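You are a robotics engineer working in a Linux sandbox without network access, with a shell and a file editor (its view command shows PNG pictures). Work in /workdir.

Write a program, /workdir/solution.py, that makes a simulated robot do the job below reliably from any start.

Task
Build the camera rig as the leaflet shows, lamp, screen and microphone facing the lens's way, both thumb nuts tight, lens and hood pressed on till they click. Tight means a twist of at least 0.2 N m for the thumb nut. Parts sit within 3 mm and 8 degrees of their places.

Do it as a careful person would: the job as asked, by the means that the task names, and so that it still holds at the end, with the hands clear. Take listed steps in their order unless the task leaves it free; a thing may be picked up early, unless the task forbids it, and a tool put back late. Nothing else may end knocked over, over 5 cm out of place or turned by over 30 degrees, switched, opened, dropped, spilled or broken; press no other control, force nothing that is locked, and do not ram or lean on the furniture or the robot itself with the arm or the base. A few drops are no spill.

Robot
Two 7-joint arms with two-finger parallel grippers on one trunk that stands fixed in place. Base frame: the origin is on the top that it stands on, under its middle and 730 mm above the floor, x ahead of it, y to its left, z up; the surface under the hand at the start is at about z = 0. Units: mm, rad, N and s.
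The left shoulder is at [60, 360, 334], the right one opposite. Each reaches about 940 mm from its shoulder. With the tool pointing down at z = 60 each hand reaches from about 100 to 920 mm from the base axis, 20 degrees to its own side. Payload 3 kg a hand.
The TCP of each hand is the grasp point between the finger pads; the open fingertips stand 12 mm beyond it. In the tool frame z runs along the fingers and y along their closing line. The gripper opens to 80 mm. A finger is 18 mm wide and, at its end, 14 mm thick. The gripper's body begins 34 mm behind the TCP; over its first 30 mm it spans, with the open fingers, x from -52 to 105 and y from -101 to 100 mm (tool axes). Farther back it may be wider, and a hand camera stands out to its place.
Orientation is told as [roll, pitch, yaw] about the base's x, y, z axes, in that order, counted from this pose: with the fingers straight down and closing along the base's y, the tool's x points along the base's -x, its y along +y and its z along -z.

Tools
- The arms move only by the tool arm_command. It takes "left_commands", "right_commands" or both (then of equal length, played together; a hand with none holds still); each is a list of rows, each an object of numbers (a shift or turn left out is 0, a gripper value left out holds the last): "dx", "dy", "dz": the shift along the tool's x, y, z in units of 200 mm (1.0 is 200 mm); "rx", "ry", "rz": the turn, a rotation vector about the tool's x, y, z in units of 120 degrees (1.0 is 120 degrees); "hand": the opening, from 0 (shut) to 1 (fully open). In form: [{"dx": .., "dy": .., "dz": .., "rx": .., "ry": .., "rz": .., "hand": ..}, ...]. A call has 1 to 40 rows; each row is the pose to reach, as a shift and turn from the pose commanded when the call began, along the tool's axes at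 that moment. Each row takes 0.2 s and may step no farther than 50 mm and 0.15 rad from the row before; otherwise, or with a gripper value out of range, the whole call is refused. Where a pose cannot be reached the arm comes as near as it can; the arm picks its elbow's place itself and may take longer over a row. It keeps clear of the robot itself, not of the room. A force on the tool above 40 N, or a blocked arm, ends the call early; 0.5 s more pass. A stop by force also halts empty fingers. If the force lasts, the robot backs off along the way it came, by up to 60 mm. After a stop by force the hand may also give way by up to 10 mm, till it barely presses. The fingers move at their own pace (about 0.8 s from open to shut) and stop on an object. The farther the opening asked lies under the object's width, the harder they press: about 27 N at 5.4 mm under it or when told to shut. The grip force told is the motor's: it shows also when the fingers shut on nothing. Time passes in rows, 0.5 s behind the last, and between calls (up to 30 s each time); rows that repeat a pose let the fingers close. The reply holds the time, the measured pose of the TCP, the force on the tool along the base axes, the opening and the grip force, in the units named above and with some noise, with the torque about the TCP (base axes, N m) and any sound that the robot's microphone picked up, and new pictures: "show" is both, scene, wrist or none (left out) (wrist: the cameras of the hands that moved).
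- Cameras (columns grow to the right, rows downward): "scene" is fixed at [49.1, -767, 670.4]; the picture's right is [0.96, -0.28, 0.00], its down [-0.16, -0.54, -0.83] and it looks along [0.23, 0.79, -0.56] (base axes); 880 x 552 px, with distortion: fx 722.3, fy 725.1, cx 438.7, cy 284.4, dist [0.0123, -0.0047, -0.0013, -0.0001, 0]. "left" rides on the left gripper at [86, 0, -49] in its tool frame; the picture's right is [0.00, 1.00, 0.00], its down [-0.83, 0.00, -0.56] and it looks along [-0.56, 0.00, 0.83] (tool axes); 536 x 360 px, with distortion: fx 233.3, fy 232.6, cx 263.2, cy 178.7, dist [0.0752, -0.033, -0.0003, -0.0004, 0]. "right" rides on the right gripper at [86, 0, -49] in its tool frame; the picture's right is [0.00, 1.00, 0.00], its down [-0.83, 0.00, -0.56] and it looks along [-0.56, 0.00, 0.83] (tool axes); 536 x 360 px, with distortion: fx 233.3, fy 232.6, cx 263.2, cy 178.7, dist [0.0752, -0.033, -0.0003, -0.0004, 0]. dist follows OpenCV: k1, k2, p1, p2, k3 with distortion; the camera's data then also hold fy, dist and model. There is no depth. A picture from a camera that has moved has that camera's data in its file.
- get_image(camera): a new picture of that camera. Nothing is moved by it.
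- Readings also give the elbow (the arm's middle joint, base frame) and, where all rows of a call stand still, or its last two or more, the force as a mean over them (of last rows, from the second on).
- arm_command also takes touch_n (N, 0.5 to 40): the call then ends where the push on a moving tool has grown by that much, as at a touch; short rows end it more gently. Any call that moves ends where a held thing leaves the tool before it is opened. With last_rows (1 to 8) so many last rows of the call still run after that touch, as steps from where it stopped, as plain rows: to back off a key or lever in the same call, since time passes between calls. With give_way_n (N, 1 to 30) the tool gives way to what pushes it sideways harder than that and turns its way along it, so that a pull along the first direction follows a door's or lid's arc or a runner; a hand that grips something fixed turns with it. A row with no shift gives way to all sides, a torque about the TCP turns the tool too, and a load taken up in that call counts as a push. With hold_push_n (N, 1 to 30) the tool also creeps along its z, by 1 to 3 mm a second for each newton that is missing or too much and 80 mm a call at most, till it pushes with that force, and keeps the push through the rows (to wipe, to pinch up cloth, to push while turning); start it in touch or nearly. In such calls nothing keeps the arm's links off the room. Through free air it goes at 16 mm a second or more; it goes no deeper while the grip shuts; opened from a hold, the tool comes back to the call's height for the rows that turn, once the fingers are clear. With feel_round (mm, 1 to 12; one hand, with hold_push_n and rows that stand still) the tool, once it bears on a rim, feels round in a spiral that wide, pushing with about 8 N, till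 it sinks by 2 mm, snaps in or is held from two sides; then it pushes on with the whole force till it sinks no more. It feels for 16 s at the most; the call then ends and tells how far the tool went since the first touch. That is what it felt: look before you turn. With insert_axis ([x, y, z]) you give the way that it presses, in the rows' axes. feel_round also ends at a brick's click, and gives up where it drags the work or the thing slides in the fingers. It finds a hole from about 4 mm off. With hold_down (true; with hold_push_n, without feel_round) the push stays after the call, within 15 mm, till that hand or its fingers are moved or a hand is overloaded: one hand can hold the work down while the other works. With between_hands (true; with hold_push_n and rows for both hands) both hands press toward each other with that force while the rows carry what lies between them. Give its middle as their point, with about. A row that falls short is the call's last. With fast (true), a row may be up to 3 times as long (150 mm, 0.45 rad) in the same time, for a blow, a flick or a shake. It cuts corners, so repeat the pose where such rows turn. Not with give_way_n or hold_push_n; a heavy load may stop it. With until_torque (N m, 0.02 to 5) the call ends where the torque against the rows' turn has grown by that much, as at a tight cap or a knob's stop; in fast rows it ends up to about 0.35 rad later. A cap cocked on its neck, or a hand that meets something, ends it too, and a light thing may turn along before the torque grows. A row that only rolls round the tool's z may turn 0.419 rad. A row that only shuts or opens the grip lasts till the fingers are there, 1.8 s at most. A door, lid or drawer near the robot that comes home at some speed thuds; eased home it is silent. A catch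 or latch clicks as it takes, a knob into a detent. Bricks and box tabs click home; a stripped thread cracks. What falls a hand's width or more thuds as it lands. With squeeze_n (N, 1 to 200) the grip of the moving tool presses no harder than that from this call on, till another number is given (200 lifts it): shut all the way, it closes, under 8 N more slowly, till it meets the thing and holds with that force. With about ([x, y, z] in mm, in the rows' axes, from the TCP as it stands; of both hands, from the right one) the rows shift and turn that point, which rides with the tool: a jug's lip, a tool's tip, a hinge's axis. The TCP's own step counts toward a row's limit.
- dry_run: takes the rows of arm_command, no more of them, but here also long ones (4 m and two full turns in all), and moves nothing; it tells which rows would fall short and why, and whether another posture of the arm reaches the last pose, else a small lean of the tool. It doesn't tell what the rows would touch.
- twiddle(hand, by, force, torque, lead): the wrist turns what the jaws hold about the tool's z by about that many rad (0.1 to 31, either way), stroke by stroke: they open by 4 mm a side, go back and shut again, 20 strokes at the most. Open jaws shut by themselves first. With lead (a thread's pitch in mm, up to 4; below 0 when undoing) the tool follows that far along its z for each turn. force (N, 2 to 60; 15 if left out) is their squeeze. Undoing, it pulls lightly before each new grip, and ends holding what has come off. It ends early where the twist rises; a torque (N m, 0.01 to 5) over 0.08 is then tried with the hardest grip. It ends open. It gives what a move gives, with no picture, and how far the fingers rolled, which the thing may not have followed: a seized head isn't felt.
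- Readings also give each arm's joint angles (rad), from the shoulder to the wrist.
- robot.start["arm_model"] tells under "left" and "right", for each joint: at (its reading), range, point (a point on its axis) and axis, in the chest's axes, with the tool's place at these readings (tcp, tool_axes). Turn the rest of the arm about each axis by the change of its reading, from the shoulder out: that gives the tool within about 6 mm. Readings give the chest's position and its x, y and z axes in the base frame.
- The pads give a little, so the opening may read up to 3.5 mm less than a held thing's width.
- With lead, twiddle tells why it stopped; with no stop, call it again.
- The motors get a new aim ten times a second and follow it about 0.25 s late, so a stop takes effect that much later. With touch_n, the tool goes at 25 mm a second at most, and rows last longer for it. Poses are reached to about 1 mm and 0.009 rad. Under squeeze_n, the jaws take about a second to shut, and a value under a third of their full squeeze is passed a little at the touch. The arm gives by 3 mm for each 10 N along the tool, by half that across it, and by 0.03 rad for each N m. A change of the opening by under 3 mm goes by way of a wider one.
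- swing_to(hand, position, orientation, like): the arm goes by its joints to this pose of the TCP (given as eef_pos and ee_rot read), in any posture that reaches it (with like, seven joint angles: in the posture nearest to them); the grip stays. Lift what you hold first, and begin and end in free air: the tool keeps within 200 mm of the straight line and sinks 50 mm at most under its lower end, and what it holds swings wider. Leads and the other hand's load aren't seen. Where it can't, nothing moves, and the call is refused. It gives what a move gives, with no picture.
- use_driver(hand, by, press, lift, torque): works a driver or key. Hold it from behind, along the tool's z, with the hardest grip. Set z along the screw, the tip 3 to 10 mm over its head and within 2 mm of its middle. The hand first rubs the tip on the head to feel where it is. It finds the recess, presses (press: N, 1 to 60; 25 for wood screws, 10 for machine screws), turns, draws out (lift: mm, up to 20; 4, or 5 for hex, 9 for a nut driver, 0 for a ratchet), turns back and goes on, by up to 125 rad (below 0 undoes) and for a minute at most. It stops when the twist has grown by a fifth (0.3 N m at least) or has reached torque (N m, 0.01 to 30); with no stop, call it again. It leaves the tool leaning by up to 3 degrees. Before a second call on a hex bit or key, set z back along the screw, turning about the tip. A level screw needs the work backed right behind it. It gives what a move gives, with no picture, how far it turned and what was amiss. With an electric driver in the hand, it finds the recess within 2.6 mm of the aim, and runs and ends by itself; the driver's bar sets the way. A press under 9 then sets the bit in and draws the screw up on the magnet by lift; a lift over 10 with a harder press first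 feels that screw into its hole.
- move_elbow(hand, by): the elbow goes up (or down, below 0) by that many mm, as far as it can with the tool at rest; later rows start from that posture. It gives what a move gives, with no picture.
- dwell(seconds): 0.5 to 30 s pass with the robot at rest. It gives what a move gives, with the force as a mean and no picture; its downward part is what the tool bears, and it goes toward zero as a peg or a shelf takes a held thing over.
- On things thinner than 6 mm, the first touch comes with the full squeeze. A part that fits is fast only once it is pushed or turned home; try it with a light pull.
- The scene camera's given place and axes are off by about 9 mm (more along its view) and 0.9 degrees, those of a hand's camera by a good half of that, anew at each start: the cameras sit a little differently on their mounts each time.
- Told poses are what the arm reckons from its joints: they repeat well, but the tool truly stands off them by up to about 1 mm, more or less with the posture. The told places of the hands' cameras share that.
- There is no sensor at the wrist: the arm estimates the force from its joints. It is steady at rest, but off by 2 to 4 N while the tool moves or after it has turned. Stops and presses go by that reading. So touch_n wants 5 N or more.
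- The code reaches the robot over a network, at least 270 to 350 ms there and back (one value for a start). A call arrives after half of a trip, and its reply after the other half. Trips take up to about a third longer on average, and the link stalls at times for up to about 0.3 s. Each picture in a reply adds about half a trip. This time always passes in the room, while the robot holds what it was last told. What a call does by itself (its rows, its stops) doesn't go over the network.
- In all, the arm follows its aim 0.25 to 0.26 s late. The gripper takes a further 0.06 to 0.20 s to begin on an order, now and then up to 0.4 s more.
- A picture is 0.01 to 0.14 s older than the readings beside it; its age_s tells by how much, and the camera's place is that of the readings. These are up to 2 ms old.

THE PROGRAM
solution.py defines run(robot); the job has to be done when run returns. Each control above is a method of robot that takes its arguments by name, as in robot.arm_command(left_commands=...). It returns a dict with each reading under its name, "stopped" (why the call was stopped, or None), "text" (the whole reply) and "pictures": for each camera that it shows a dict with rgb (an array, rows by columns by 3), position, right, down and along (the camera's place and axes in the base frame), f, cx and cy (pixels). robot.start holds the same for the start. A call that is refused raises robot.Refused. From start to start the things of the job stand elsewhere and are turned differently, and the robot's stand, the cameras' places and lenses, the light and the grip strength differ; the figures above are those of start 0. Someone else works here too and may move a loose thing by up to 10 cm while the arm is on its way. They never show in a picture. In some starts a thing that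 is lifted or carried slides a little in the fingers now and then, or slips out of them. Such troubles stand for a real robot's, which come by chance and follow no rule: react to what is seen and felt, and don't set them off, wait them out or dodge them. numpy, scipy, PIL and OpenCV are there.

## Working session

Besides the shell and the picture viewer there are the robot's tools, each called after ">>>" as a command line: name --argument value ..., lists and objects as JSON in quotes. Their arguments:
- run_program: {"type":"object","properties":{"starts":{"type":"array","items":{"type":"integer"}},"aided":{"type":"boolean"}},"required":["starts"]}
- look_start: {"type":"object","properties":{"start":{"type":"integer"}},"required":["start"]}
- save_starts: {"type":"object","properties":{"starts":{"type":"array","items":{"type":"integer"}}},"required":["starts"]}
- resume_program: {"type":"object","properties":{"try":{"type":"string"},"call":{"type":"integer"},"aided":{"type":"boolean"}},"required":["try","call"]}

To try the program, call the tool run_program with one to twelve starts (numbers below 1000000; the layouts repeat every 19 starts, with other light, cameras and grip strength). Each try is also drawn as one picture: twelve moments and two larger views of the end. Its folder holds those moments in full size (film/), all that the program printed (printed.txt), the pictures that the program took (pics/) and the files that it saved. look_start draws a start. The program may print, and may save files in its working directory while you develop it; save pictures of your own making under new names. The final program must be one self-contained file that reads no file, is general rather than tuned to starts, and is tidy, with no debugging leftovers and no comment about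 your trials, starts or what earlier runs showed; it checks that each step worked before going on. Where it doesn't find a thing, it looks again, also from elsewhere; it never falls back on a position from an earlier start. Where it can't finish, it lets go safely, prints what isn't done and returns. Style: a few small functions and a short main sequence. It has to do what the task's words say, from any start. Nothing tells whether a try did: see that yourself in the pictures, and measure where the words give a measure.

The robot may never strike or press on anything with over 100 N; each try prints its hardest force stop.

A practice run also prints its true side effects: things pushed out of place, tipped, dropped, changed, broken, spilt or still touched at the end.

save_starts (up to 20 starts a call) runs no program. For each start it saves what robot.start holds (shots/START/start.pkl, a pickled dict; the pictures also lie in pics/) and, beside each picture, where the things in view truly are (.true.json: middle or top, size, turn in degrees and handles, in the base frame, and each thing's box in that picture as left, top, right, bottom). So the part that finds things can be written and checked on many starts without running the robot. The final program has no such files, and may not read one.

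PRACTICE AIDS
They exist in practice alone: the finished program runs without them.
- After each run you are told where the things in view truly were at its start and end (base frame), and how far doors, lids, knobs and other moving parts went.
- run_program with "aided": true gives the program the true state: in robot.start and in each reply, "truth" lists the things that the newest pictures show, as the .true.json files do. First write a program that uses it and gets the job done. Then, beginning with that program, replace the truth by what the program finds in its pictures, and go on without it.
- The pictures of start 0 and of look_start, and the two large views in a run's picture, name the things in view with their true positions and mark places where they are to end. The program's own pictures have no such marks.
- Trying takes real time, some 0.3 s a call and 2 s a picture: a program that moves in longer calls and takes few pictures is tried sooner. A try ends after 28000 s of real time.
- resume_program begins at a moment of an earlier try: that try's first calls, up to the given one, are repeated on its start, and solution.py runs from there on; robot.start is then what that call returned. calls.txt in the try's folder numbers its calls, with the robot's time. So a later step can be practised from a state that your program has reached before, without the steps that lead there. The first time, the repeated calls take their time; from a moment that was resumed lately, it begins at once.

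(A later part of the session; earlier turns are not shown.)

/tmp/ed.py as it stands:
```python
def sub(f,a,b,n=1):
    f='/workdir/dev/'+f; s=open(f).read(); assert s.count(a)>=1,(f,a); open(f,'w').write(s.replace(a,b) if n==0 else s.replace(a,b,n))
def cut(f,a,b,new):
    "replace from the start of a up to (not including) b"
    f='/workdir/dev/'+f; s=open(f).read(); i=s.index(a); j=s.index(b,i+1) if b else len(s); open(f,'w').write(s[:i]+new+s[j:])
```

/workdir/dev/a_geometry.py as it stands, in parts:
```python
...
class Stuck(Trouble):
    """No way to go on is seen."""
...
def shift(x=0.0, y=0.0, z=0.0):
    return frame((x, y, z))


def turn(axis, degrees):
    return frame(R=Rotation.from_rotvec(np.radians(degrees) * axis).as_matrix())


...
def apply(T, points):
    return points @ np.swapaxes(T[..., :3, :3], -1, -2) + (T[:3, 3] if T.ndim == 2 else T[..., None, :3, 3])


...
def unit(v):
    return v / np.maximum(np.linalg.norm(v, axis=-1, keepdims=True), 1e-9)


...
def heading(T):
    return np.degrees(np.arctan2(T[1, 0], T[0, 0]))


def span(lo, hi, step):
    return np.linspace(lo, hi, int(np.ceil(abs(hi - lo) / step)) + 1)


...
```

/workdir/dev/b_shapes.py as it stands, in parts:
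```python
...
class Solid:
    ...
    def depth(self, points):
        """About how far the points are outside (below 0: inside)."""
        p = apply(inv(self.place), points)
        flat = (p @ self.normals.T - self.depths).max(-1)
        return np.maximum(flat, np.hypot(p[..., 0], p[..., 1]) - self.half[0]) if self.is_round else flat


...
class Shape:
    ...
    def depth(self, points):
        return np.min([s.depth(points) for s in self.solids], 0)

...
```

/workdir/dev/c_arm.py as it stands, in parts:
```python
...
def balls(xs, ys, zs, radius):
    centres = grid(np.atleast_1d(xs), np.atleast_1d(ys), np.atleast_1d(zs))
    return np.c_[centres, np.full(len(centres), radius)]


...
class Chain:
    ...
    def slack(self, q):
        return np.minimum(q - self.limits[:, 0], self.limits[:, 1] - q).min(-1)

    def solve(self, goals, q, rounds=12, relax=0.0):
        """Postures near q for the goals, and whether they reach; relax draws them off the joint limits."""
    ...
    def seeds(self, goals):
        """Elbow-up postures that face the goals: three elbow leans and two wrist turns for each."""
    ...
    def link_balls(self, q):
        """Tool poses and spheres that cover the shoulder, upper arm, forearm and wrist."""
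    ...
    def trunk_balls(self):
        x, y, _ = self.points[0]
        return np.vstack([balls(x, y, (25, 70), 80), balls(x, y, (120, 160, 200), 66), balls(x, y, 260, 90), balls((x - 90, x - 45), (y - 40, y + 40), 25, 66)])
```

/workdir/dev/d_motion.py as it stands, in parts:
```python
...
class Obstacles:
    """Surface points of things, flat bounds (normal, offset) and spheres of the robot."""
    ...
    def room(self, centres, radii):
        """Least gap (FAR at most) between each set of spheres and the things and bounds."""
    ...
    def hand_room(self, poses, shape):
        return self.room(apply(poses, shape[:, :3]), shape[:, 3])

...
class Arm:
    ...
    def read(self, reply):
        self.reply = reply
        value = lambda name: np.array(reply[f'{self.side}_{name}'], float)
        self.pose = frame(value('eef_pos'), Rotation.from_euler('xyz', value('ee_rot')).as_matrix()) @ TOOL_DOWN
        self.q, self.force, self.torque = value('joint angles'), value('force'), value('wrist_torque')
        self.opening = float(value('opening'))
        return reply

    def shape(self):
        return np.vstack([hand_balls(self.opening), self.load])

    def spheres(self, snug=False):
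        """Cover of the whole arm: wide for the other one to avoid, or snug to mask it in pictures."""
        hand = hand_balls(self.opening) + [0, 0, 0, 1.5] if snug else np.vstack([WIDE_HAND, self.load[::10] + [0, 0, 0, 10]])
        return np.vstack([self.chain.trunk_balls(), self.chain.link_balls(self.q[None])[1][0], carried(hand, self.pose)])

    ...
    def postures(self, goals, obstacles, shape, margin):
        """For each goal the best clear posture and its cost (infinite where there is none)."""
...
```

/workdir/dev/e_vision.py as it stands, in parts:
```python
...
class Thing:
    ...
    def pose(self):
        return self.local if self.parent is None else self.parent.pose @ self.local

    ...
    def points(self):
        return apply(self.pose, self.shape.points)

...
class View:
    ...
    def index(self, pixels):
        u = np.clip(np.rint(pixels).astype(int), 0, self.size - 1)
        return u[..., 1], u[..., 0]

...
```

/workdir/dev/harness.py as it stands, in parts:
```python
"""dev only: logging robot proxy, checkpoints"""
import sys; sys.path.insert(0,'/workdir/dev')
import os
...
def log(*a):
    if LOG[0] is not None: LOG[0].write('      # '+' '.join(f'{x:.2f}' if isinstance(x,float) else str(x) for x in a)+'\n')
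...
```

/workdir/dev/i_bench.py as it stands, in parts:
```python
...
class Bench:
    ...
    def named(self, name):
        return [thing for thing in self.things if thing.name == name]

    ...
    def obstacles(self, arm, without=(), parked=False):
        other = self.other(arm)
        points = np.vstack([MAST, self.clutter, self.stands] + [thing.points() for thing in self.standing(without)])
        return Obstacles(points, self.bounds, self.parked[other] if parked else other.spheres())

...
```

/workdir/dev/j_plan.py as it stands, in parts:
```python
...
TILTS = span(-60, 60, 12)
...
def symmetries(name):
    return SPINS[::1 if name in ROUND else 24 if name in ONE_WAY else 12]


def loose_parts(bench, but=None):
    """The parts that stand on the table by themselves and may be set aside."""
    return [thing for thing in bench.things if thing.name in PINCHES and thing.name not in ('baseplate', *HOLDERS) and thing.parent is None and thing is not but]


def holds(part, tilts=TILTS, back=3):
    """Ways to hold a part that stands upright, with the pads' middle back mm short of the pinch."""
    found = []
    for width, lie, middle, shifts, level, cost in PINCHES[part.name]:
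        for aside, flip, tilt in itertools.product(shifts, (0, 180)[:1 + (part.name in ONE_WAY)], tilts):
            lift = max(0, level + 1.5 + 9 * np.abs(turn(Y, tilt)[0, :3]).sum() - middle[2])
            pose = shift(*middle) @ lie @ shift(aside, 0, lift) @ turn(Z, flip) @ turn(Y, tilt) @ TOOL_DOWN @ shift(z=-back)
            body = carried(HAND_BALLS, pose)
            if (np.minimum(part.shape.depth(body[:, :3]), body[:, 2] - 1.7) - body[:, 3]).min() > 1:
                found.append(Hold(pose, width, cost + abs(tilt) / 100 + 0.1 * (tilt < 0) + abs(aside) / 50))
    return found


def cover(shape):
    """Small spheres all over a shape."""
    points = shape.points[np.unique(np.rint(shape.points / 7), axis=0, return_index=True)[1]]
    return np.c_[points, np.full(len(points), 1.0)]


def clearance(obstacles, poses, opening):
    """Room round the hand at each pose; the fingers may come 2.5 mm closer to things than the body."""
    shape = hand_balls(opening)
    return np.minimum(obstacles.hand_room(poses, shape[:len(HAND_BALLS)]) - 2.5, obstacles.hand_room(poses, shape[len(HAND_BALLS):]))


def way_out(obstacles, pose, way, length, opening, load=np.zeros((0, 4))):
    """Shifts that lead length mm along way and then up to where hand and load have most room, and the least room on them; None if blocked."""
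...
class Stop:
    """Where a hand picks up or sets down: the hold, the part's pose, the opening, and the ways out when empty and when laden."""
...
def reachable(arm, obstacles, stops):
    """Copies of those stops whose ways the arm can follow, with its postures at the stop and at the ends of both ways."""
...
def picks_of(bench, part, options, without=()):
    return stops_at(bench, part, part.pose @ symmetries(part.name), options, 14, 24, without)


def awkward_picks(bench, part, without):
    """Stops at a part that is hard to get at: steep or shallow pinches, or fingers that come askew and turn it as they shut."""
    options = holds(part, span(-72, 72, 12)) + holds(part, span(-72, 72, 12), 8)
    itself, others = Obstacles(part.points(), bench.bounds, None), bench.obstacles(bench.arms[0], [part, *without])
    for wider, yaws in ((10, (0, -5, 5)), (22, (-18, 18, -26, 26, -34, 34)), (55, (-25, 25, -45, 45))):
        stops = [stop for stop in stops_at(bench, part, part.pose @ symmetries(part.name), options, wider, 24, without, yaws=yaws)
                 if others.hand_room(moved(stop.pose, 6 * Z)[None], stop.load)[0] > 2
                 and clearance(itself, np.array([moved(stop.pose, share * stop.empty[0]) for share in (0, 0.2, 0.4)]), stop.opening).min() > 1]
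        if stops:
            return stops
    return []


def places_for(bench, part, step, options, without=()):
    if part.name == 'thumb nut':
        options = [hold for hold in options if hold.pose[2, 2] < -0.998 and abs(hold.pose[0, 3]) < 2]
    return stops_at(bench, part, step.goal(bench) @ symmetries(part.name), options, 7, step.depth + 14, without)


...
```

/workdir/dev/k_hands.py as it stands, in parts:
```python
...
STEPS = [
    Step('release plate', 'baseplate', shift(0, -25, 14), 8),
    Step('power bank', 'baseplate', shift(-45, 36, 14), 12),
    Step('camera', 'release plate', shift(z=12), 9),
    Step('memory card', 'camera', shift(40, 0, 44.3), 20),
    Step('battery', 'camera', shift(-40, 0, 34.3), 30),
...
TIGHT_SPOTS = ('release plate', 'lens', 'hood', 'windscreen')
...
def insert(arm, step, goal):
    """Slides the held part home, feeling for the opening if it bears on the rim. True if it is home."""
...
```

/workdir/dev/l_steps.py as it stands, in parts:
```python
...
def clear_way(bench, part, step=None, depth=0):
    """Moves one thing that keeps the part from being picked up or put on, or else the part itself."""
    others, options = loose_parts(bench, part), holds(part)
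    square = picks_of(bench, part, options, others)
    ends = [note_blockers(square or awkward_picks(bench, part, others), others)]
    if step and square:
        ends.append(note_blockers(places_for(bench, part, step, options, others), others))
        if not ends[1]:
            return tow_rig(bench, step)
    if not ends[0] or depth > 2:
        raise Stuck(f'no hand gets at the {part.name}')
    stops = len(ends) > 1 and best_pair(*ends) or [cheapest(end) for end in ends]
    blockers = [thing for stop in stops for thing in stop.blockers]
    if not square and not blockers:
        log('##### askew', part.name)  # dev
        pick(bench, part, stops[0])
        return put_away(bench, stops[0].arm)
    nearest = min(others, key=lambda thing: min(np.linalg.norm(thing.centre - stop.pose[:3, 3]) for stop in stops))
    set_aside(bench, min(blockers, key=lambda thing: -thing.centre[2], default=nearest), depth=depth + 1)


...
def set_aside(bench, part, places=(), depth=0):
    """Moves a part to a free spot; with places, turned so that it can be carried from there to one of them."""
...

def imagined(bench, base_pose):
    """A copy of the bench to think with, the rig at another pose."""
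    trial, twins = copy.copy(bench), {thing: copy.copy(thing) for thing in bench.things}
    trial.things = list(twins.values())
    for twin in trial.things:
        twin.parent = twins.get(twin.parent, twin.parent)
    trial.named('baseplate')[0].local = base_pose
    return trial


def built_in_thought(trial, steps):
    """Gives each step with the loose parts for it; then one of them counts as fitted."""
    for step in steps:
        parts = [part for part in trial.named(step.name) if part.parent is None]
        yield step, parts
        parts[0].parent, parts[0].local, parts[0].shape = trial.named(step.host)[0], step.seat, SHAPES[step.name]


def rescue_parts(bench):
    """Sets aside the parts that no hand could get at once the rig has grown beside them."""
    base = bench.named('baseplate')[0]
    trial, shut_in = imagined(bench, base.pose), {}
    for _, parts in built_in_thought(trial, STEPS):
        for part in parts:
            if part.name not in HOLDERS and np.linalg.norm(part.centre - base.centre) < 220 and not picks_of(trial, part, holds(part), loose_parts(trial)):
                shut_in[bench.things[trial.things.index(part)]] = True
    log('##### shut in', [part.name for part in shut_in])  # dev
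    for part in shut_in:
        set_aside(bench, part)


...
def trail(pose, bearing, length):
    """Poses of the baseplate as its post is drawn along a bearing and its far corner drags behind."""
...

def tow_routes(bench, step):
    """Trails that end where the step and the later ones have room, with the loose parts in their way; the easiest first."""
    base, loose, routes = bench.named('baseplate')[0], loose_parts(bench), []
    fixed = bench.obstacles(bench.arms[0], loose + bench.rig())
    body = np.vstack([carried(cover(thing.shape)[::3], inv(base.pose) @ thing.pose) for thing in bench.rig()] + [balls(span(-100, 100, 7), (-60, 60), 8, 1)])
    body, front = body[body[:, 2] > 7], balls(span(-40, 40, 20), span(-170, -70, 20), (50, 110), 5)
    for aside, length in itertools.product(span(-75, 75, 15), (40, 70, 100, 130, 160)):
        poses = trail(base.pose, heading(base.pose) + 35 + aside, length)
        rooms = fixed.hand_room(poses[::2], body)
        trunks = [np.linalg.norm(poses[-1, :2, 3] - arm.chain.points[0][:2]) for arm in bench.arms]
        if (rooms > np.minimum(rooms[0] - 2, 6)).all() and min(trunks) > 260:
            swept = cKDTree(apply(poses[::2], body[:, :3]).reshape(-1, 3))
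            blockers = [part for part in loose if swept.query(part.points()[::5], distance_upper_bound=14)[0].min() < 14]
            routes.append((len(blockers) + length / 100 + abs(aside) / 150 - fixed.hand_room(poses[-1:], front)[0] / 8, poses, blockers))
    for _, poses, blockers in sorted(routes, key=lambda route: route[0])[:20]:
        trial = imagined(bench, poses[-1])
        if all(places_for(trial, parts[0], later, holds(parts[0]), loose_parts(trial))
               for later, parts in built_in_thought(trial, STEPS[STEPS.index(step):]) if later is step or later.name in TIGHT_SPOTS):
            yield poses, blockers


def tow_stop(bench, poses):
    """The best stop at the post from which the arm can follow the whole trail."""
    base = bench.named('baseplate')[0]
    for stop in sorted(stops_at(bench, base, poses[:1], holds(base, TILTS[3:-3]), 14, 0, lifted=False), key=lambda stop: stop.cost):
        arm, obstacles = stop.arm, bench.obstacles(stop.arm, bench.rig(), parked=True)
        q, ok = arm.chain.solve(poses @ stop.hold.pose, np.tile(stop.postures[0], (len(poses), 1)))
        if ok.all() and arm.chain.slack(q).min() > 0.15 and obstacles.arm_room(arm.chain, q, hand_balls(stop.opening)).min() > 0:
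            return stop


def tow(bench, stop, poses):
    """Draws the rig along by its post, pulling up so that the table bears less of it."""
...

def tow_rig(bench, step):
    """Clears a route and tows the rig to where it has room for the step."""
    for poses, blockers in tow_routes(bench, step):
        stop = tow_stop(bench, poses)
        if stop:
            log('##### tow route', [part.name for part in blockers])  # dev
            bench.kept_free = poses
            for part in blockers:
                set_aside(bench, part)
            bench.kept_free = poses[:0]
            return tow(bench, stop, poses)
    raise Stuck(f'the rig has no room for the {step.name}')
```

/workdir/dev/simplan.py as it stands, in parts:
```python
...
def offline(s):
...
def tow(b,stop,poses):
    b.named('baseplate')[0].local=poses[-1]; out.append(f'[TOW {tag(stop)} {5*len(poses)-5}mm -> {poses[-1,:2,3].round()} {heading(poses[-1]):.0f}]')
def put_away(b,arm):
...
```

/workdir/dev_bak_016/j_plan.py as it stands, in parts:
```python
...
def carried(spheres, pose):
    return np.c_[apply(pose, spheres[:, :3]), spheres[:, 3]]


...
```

```bash
cd /workdir/dev; cat > /tmp/why2.py <<'EOF'
import sys; sys.path.insert(0,'/workdir/dev')
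from simplan import *
def why(b,part,options,wider,yaws,without):
    ob=b.obstacles(b.arms[0],[part,*without],parked=True); sp=cover(SHAPES[part.name]); n=[0,0,0]; stops=[]; best=(-99,)
    poses=part.pose@symmetries(part.name)
    for hold in options:
        op=min(80,hold.width+wider); load=carried(sp,inv(hold.pose)); pivot=shift(*hold.pose[:2,3])
        T=np.vstack([poses@pivot@turn(Z,y)@inv(pivot) for y in yaws]); c=clearance(ob,T@hold.pose,op)
        best=max(best,(round(c.max(),1),round(np.degrees(np.arcsin(hold.pose[2,0]))),round(heading(T[c.argmax()]))))
        for P in T[c>.2]:
            n[0]+=1; pose=P@hold.pose
            e=way_out(ob,pose,-pose[:3,2],56,op) or way_out(ob,pose,Z,56,op); n[1]+=bool(e)
            l=e and (way_out(ob,pose,P[:3,2],24,op,load) or way_out(ob,pose,unit(.3*Z-pose[:3,2]),56,hold.width,load))
            if l: stops.append(Stop(hold,P,op,load,e,l))
    print('   best',best,'fits',n[0],'empty',n[1],'ways',len(stops),end=' ')
    for arm in b.arms if stops else ():
        o=b.obstacles(arm,[part,*without],parked=True); G=np.array([s.pose for s in stops]); seeds=arm.chain.seeds(G)
        q,ok=arm.chain.solve(np.repeat(G,6,0),seeds.reshape(-1,7),18,.5); ok&=arm.chain.slack(q)>.06; q=q[ok]
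        print('|',arm.side,'ik',ok.sum(),end=' ')
        if not len(q): continue
        T,links=arm.chain.link_balls(q); shape=HAND_BALLS[::6]
        rough=np.concatenate([links,np.c_[apply(T,WIDE_HAND[:,:3]),np.tile(WIDE_HAND[:,3:],(len(q),1,1))]],1)
        g=[o.hand_room(T,shape),o.room(links[:,3:,:3],links[0,3:,3])-12]
        for own,oth,be in ((rough[:,3:],o.spheres[None],22),(rough[:,12:],arm.chain.trunk_balls()[None],8),(rough[:,12:],links[:,:4],-20)):
            g.append((np.linalg.norm(own[:,:,None,:3]-oth[:,None,:,:3],axis=-1)-own[:,:,None,3]-oth[:,None,:,3]).min((1,2))-be)
        g=np.array(g).T; k=g.min(1).argmax(); print('best gaps(hand,links,other,trunk,self)',g[k].round(),'n ok',(g.min(1)>-8).sum(),'final',len(list(reachable(arm,o,stops))),end=' ')
    print()
for arg in sys.argv[1:]:
    s,name=arg.split(':'); b=offline(int(s))
    for part in b.things:
        if part.name.startswith(name):
            print(part.name,part.pose[:3,3]); options=holds(part,span(-72,72,12))+holds(part,span(-72,72,12),8)
            why(b,part,options,10,(0,-5,5),loose_parts(b))
EOF
python3 /tmp/why2.py 12:wind 15:thumb; grep -n "def awkward_picks" -A3 j_plan.py | head; grep -c look_across i_bench.py k_hands.py
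```

```text
windscreen [ 692.89 -256.47   -0.  ]
   best (np.float64(-2.3), 48, -138) fits 0 empty 0 ways 0 
thumb nut [188.35 329.81   0.  ]
   best (np.float64(9.8), 24, 125) fits 431 empty 431 ways 431 | left ik 5 best gaps(hand,links,other,trunk,self) [ 12.  18. 513. -80.  18.] n ok 0 final 0 | right ik 1502 best gaps(hand,links,other,trunk,self) [ 15.  18. -23. 346. 345.] n ok 0 final 0 
thumb nut [118.    19.77  -0.  ]
   best (np.float64(9.8), 24, 35) fits 336 empty 336 ways 336 | left ik 1052 best gaps(hand,links,other,trunk,self) [ 30.  18. 144. 120. 157.] n ok 868 final 328 | right ik 1102 best gaps(hand,links,other,trunk,self) [ 30.  18. 115.  90. 133.] n ok 794 final 314 
149:def awkward_picks(bench, part, without):
150-    """Stops at a part that is hard to get at: steep or shallow pinches, or fingers that come askew and turn it as they shut."""
151-    options = holds(part, span(-72, 72, 12)) + holds(part, span(-72, 72, 12), 8)
152-    itself, others = Obstacles(part.points(), bench.bounds, None), bench.obstacles(bench.arms[0], [part, *without])
i_bench.py:1
k_hands.py:1
```

```bash
cd /workdir/dev; cat > /tmp/e3.py <<'EOF'
import sys; sys.path.insert(0,'/tmp')
from ed import *
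sub('j_plan.py','''def holds(part, tilts=TILTS, back=3):
    """Ways to hold a part that stands upright, with the pads' middle back mm short of the pinch."""''','''def holds(part, tilts=TILTS, back=3, up=0):
    """Ways to hold a part that stands upright, with the pads' middle back mm short of the pinch and up mm above it."""''')
sub('j_plan.py','lift = max(0, level','lift = max(up, level')
cut('j_plan.py','    options = holds(part, span(-72, 72, 12)) +','    for wider, yaws in','''    options = [hold for back, up in ((3, 0), (8, 0), (8, 6)) for hold in holds(part, span(-72, 72, 12), back, up)
               if part.shape.depth(apply(hold.pose, 7 * Z)) < 0]
    itself, others = Obstacles(part.points(), bench.bounds, None), bench.obstacles(bench.arms[0], [part, *without])
    bench = copy.copy(bench)
    bench.parked = {arm: spheres - [0, 0, 0, 20] for arm, spheres in bench.parked.items()}
''')
EOF
python3 /tmp/e3.py; (timeout 550 python3 simplan.py 15 > /tmp/s9.txt 2>&1 &) ; timeout 550 python3 simplan.py 12; sleep 45; cat /tmp/s9.txt
```

```text
12 [416.  59.] -103 53s (5s) [release plate:rw32t12 ->[ 601. -312.]] nut spin room 2 [windscreen:rw29t60 ASKEW ->[ 257. -132.]] monitor:lw20t60/1.8
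15 [308. 253.] 97 93s **ROOM no hand gets at the thumb nut** (15s) [monitor:lw20t60 ASKEW ->[180. 641.]] [monitor:lw20t36 ->[180. 641.]] [bridge bar:lw36t-0 ->[339. 581.]] **thumb nut: no hand gets at the thumb nut** nut spin room 2 **hood: the rig has no room for the hood** [windscreen:lw29t12 ->[180. -39.]] [monitor:lw20t24 ->[180. 641.]]
```

```bash
cd /workdir/dev; cat > /tmp/c15.py <<'EOF'
import sys; sys.path.insert(0,'/workdir/dev')
sys.argv=sys.argv[:1]
exec(open('/tmp/why2.py').read())
b=offline(15); part=b.named('thumb nut')[0]
options=[hold for back, up in ((3, 0), (8, 0), (8, 6)) for hold in holds(part, span(-72, 72, 12), back, up) if part.shape.depth(apply(hold.pose, 7 * Z)) < 0]
print([(round(np.degrees(np.arcsin(h.pose[2,0]))),round(h.pose[2,3])) for h in options])
why(b,part,options,10,(0,-5,5),loose_parts(b))
why(b,part,options,10,(0,-5,5),loose_parts(b)+b.rig())
print(b.arms[0].pose[:3,3],b.arms[1].pose[:3,3])
for a in b.arms:
    q,c=a.postures((shift(330,a.outward*430,480)@TOOL_DOWN)[None],b.obstacles(a),a.shape(),8); print(q,a.q)
EOF
python3 /tmp/c15.py; ls /workdir/runs/019_start15 /workdir/runs/019_start15/film | head -40; cat /workdir/runs/019_start15/printed.txt | head
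```

```text
[(-24, 19), (-12, 18), (0, 16), (12, 18), (24, 19), (36, 19)]
   best (np.float64(5.4), 36, 135) fits 175 empty 175 ways 175 | left ik 3 best gaps(hand,links,other,trunk,self) [ 30.  18. 532. -80.  16.] n ok 0 final 0 | right ik 640 best gaps(hand,links,other,trunk,self) [ 17.  18. -32. 344. 344.] n ok 0 final 0 
   best (np.float64(5.4), 36, -45) fits 432 empty 432 ways 432 | left ik 4 best gaps(hand,links,other,trunk,self) [ 30.  18. 285.  -8. -29.] n ok 0 final 0 | right ik 1577 best gaps(hand,links,other,trunk,self) [ 30.  18. -11. 353. 352.] n ok 0 final 0 
[329.8 430.5 480.4] [ 329.7 -430.2  480.1]
[[-0.24 -0.88 -0.01  2.44 -0.    1.59 -0.25]] [-0.24 -0.88 -0.01  2.44 -0.    1.59 -0.25]
[[-0.24 -0.88 -0.01  2.44 -0.    1.59 -0.25]] [-0.24 -0.88 -0.01  2.44 -0.01  1.59 -0.25]
/workdir/runs/019_start15:
picsls: cannot access '/workdir/runs/019_start15/film': No such file or directory
cat: /workdir/runs/019_start15/printed.txt: No such file or directory
```

>>> look_start --start 15

```text
clock: 0.0
left_eef_pos: [325.7, 458.0, 352.9]
left_ee_rot: [0.0, 0.0, 0.0]
left_force: [0.0, 0.0, 0.0]
left_wrist_torque: [0.0, 0.0, 0.0]
left_opening: 80.0
left_gripper_force: 0.0
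left_joint angles: [-0.288, -0.899, -0.056, 2.77, -0.045, 1.271, -0.309]
left_elbow: [-130.0, 309.0, 595.3]
right_eef_pos: [555.2, 72.1, 343.5]
right_ee_rot: [0.0, 0.0, 0.002]
right_force: [0.0, 0.0, 0.0]
right_wrist_torque: [0.0, 0.0, 0.0]
right_opening: 80.0
right_gripper_force: 0.1
right_joint angles: [0.656, 0.33, 0.072, 1.595, -0.024, 1.216, 0.731]
right_elbow: [199.0, -245.0, 605.9]
chest position: [-0.0, -0.0, 334.0]
chest axes: [[1.0, 0.0004, 0.0], [-0.0004, 1.0, 0.0], [0.0, 0.0, 1.0]]
pictures: runs/024_start15/pics/000_scene.png, runs/024_start15/pics/000_right.png, runs/024_start15/pics/000_left.png
```

View /workdir/runs/024_start15/pics/000_scene.png

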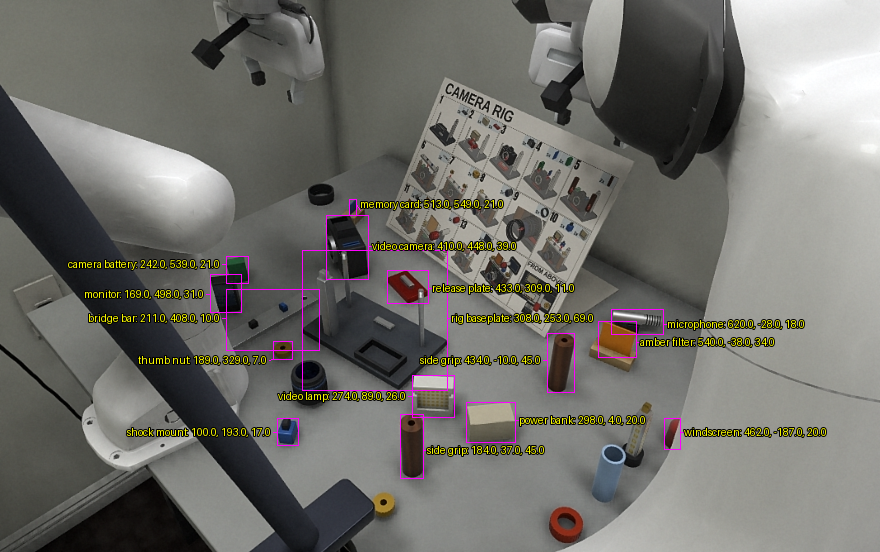

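```bash
cd /workdir/dev; cat > /tmp/c15.py <<'EOF'
import sys; sys.path.insert(0,'/workdir/dev')
sys.argv=sys.argv[:1]
from simplan import *
b=offline(15)
base=b.named('baseplate')[0]; loose=loose_parts(b); fixed=b.obstacles(b.arms[0],loose+b.rig())
body=np.vstack([carried(cover(base.shape)[::3],np.eye(4))]+[balls(span(-100,100,7),(-60,60),8,1)]); body=body[body[:,2]>7]
nut=b.named('thumb nut')[0]
for aside,length in itertools.product((-90,-75,-60,-30,0,30,60,90),(0,70,130,190)):
    poses=trail(base.pose,heading(base.pose)+35+aside,length); rooms=fixed.hand_room(poses[::2],body)
    tr=min(np.linalg.norm(poses[-1,:2,3]-a.chain.points[0][:2]) for a in b.arms)
    if length==0 and aside: continue
    s=f'{aside} {length} {poses[-1,:2,3].round()} {heading(poses[-1]):.0f} room {rooms.min():.0f} trunk {tr:.0f}'
    if tr>200 and rooms.min()>3:
        trial=imagined(b,poses[-1]); n=trial.things[b.things.index(nut)]
        s+=f' nut {len(awkward_picks(trial,n,loose_parts(trial)))}'
        for later,parts in built_in_thought(trial,STEPS):
            if later.name in TIGHT_SPOTS: s+=f' {later.name[:4]} {len(places_for(trial,parts[0],later,holds(parts[0]),loose_parts(trial)))}'
    print(s,flush=True)
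EOF
timeout 570 python3 /tmp/c15.py
```

```text
-90 70 [335. 287.] 73 room 7 trunk 285 nut 2 rele 18 lens 0 hood 0 wind 15
-90 130 [359. 324.] 55 room 7 trunk 301 nut 22 rele 20 lens 0 hood 0 wind 22
-90 190 [387. 366.] 41 room 7 trunk 327 nut 27 rele 20 lens 12 hood 0 wind 19
-75 70 [323. 299.] 75 room 7 trunk 270 nut 3 rele 20 lens 11 hood 0 wind 18
-75 130 [338. 346.] 60 room 7 trunk 279 nut 10 rele 20 lens 10 hood 0 wind 22
-75 190 [357. 397.] 49 room 7 trunk 300 nut 19 rele 20 lens 21 hood 0 wind 22
-60 70 [310. 308.] 78 room 7 trunk 255 nut 0 rele 20 lens 21 hood 0 wind 21
-60 130 [314. 361.] 66 room 7 trunk 255 nut 7 rele 20 lens 20 hood 0 wind 22
-60 190 [322. 417.] 57 room 7 trunk 269 nut 8 rele 10 lens 27 hood 0 wind 29
-30 70 [283. 314.] 87 room 7 trunk 228 nut 0 rele 17 lens 21 hood 0 wind 25
-30 130 [264. 370.] 81 room 7 trunk 204 nut 0 rele 16 lens 29 hood 10 wind 36
-30 190 [246. 426.] 77 room 7 trunk 198
0 0 [308. 253.] 97 room 7 trunk 270 nut 0 rele 17 lens 17 hood 0 wind 21
0 70 [260. 305.] 98 room 7 trunk 208 nut 0 rele 17 lens 27 hood 7 wind 39
0 130 [220. 349.] 98 room 7 trunk 161
0 190 [180. 394.] 98 room 7 trunk 124
30 70 [249. 284.] 108 room 7 trunk 204 nut 0 rele 15 lens 26 hood 8 wind 60
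30 130 [196. 308.] 114 room 7 trunk 146
30 190 [141. 330.] 119 room 7 trunk 87
60 70 [253. 256.] 117 room 7 trunk 220 nut 0 rele 15 lens 31 hood 10 wind 73
60 130 [200. 256.] 129 room 7 trunk 174
60 190 [144. 253.] 138 room 7 trunk 136
90 70 [272. 229.] 122 room 7 trunk 250 nut 0 rele 17 lens 25 hood 10 wind 72
90 130 [233. 209.] 140 room 7 trunk 230 nut 0 rele 10 lens 32 hood 20 wind 73
90 190 [189. 185.] 154 room 7 trunk 218 nut 21 rele 0 lens 15 hood 14 wind 7
```

```bash
cd /workdir/dev; cat > /tmp/e4.py <<'EOF'
import sys; sys.path.insert(0,'/tmp')
from ed import *
sub('l_steps.py','''            return tow_rig(bench, step)
    if not ends[0] or depth > 2:
        raise Stuck(f'no hand gets at the {part.name}')
''','''            return tow_rig(bench, lambda trial: has_room(trial, step), part)
    if depth > 2 or (not ends[0] and np.linalg.norm(part.centre - bench.named('baseplate')[0].centre) > 220):
        raise Stuck(f'no hand gets at the {part.name}')
    if not ends[0]:
        return tow_rig(bench, lambda trial: picks_of(trial, part, options, loose_parts(trial)) or awkward_picks(trial, part, loose_parts(trial)), part)
''')
sub('l_steps.py','''def rescue_parts(bench):''','''def has_room(trial, step):
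    """Whether a step, and those after it that need most room, can be done once the loose parts are out of the way."""
    return all(places_for(trial, parts[0], later, holds(parts[0]), loose_parts(trial))
               for later, parts in built_in_thought(trial, STEPS[STEPS.index(step):]) if later is step or later.name in TIGHT_SPOTS)


def rescue_parts(bench):''')
cut('l_steps.py','def tow_routes(','def tow_stop','''def tow_routes(bench):
    """Trails that keep the rig off the furniture and the robot, with the loose parts in their way; the easiest first."""
    base, loose, routes = bench.named('baseplate')[0], loose_parts(bench), []
    fixed = bench.obstacles(bench.arms[0], loose + bench.rig())
    body = np.vstack([carried(cover(thing.shape)[::3], inv(base.pose) @ thing.pose) for thing in bench.rig()] + [balls(span(-100, 100, 7), (-60, 60), 8, 1)])
    body, front = body[body[:, 2] > 7], balls(span(-40, 40, 20), span(-170, -70, 20), (50, 110), 5)
    for aside, length in itertools.product(span(-90, 90, 15), (40, 70, 100, 130, 160)):
        poses = trail(base.pose, heading(base.pose) + 35 + aside, length)
        rooms, swept = fixed.hand_room(poses[::2], body), cKDTree(apply(poses[::2], body[:, :3]).reshape(-1, 3))
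        from_trunk = min(swept.query(arm.chain.points[0] * [1, 1, 0])[0] for arm in bench.arms)
        if (rooms > np.minimum(rooms[0] - 2, 6)).all() and from_trunk > 125:
            blockers = [part for part in loose if swept.query(part.points()[::5], distance_upper_bound=14)[0].min() < 14]
            effort = len(blockers) + length / 100 + abs(aside) / 150 + max(0, 190 - from_trunk) / 25
            routes.append((effort - fixed.hand_room(poses[-1:], front)[0] / 8, poses, blockers))
    return [route[1:] for route in sorted(routes, key=lambda route: route[0])]


''')
cut('l_steps.py','def tow_rig(',None,'''def tow_rig(bench, suits, part):
    """Clears a route and tows the rig to a place that suits the work on a part."""
    for poses, blockers in tow_routes(bench):
        stop = suits(imagined(bench, poses[-1])) and tow_stop(bench, poses)
        if stop:
            log('##### tow route', [blocker.name for blocker in blockers])  # dev
            bench.kept_free = poses
            for blocker in blockers:
                set_aside(bench, blocker)
            bench.kept_free = poses[:0]
            return tow(bench, stop, poses)
    raise Stuck(f'the rig leaves no room for the {part.name}')
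''')
sub('l_steps.py','''def imagined(bench, base_pose):
    """A copy of the bench to think with, the rig at another pose."""
    trial, twins = copy.copy(bench), {thing: copy.copy(thing) for thing in bench.things}''','''def imagined(bench, base_pose, but=None):
    """A copy of the bench to think with, the rig at another pose; one thing may be shared."""
    trial, twins = copy.copy(bench), {thing: thing if thing is but else copy.copy(thing) for thing in bench.things}''')
sub('l_steps.py','''            return tow_rig(bench, lambda trial: has_room(trial, step), part)''','''            return tow_rig(bench, lambda pose: has_room(imagined(bench, pose), step), part)''')
sub('l_steps.py','''        return tow_rig(bench, lambda trial: picks_of(trial, part, options, loose_parts(trial)) or awkward_picks(trial, part, loose_parts(trial)), part)''','''        return tow_rig(bench, lambda pose: is_free(imagined(bench, pose, part), part), part)''')
sub('l_steps.py','suits(imagined(bench, poses[-1])) and','suits(poses[-1]) and')
sub('l_steps.py','''def rescue_parts(bench):''','''def is_free(trial, part):
    """Whether a hand gets at a part once the other loose ones are out of the way."""
    return picks_of(trial, part, holds(part), loose_parts(trial)) or awkward_picks(trial, part, loose_parts(trial))


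def rescue_parts(bench):''')
EOF
python3 /tmp/e4.py; (timeout 560 python3 simplan.py 0 5 17 > /tmp/s9.txt 2>&1 &) ; timeout 560 python3 simplan.py 15; cat /tmp/s9.txt
```

```text
15 [335. 287.] 73 557s [camera:lw53t24 ->[359. 641.]] [monitor:lw20t60 ASKEW ->[180. 641.]] [monitor:lw20t36 ->[180. 641.]] **ROOM there is no room for the bridge bar** (172s) [bridge bar:lw36t-0 ->[339. 561.]] [TOW rw18t24 70mm -> [335. 287.] 73] [lens:lw48t48 ->[300. 541.]] [thumb nut:rw27t36 ASKEW ->[180. -39.]] nut spin room 2 **lens: the rig leaves no room for the lens** **hood: the rig leaves no room for the hood** windscr:rw29t36/2.2
0 [324.  52.] 130 64s (10s) release:rw70t24/2.1 nut spin room 2 [shock mount:lw24t-0 ->[180. -80.]] [lamp:rw56t12 ->[ 416. -180.]] [TOW rw18t-0 160mm -> [324.  52.] 130] [hood:rw54t12 ->[357. 400.]]
5 [338. -12.] 126 71s (7s) nut spin room 2 [TOW rw18t-0 130mm -> [338. -12.] 126]
17 [311.  76.] 122 104s (18s) release:rw70t24/2.9 [side grip:lw28t36 ->[371. 403.]] nut spin room 2 [TOW rw18t-0 130mm -> [311.  76.] 122] [monitor:rw20t12 ASKEW ->[371. 363.]]
```

```bash
cd /workdir/dev; cat > /tmp/e5.py <<'EOF'
import sys; sys.path.insert(0,'/tmp')
from ed import *
sub('l_steps.py','span(-90, 90, 15), (40, 70, 100, 130, 160)','span(-120, 120, 15), (40, 70, 100, 130, 160, 190)')
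sub('l_steps.py','abs(aside) / 150 +','(aside / 85) ** 2 +')
sub('l_steps.py','''            for blocker in blockers:
                set_aside(bench, blocker)
            bench.kept_free = poses[:0]
            return''','''            try:
                for blocker in blockers:
                    set_aside(bench, blocker)
            except Stuck:
                continue
            finally:
                bench.kept_free = poses[:0]
            return''')
EOF
python3 /tmp/e5.py; cat > /workdir/solution.py <<'EOF'
import sys; sys.path.insert(0,'/workdir/dev')
from harness import *
from m_main import *
EOF
cp /workdir/solution.py /workdir/dev/stub.py
cat > /workdir/dev/build.py <<'EOF'
"""joins the dev modules into one file: build.py OUT"""
import glob,re,sys
out=[]
for f in sorted(glob.glob('/workdir/dev/[a-m]_*.py')):
    out.append('\n'.join(l for l in open(f).read().split('\n') if not l.endswith('# dev') and not re.match(r'from [a-m]_\w+ import \*',l)).strip('\n'))
head='''"""Builds the camera rig as its leaflet shows.

The hand cameras survey the table and known shapes are fitted to the pictures. Each part is then picked up, gauged in the
fingers, lined up on its host, pushed or screwed home by feel, and looked at again. Units are mm and degrees.
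"""
'''
open(sys.argv[1],'w').write(head+'\n\n\n'.join(out)+'\n')
EOF
python3 build.py /tmp/sol.py && python3 -c "
import sys; sys.path.insert(0,'/tmp'); import sol" && wc /tmp/sol.py; python3 -m pyflakes /tmp/sol.py 2>&1 | head; (nohup python3 simplan.py 15 > /tmp/s15.txt 2>&1 &)
```

```text
  2117  13740 108804 /tmp/sol.py
python3.13: No module named pyflakes
```

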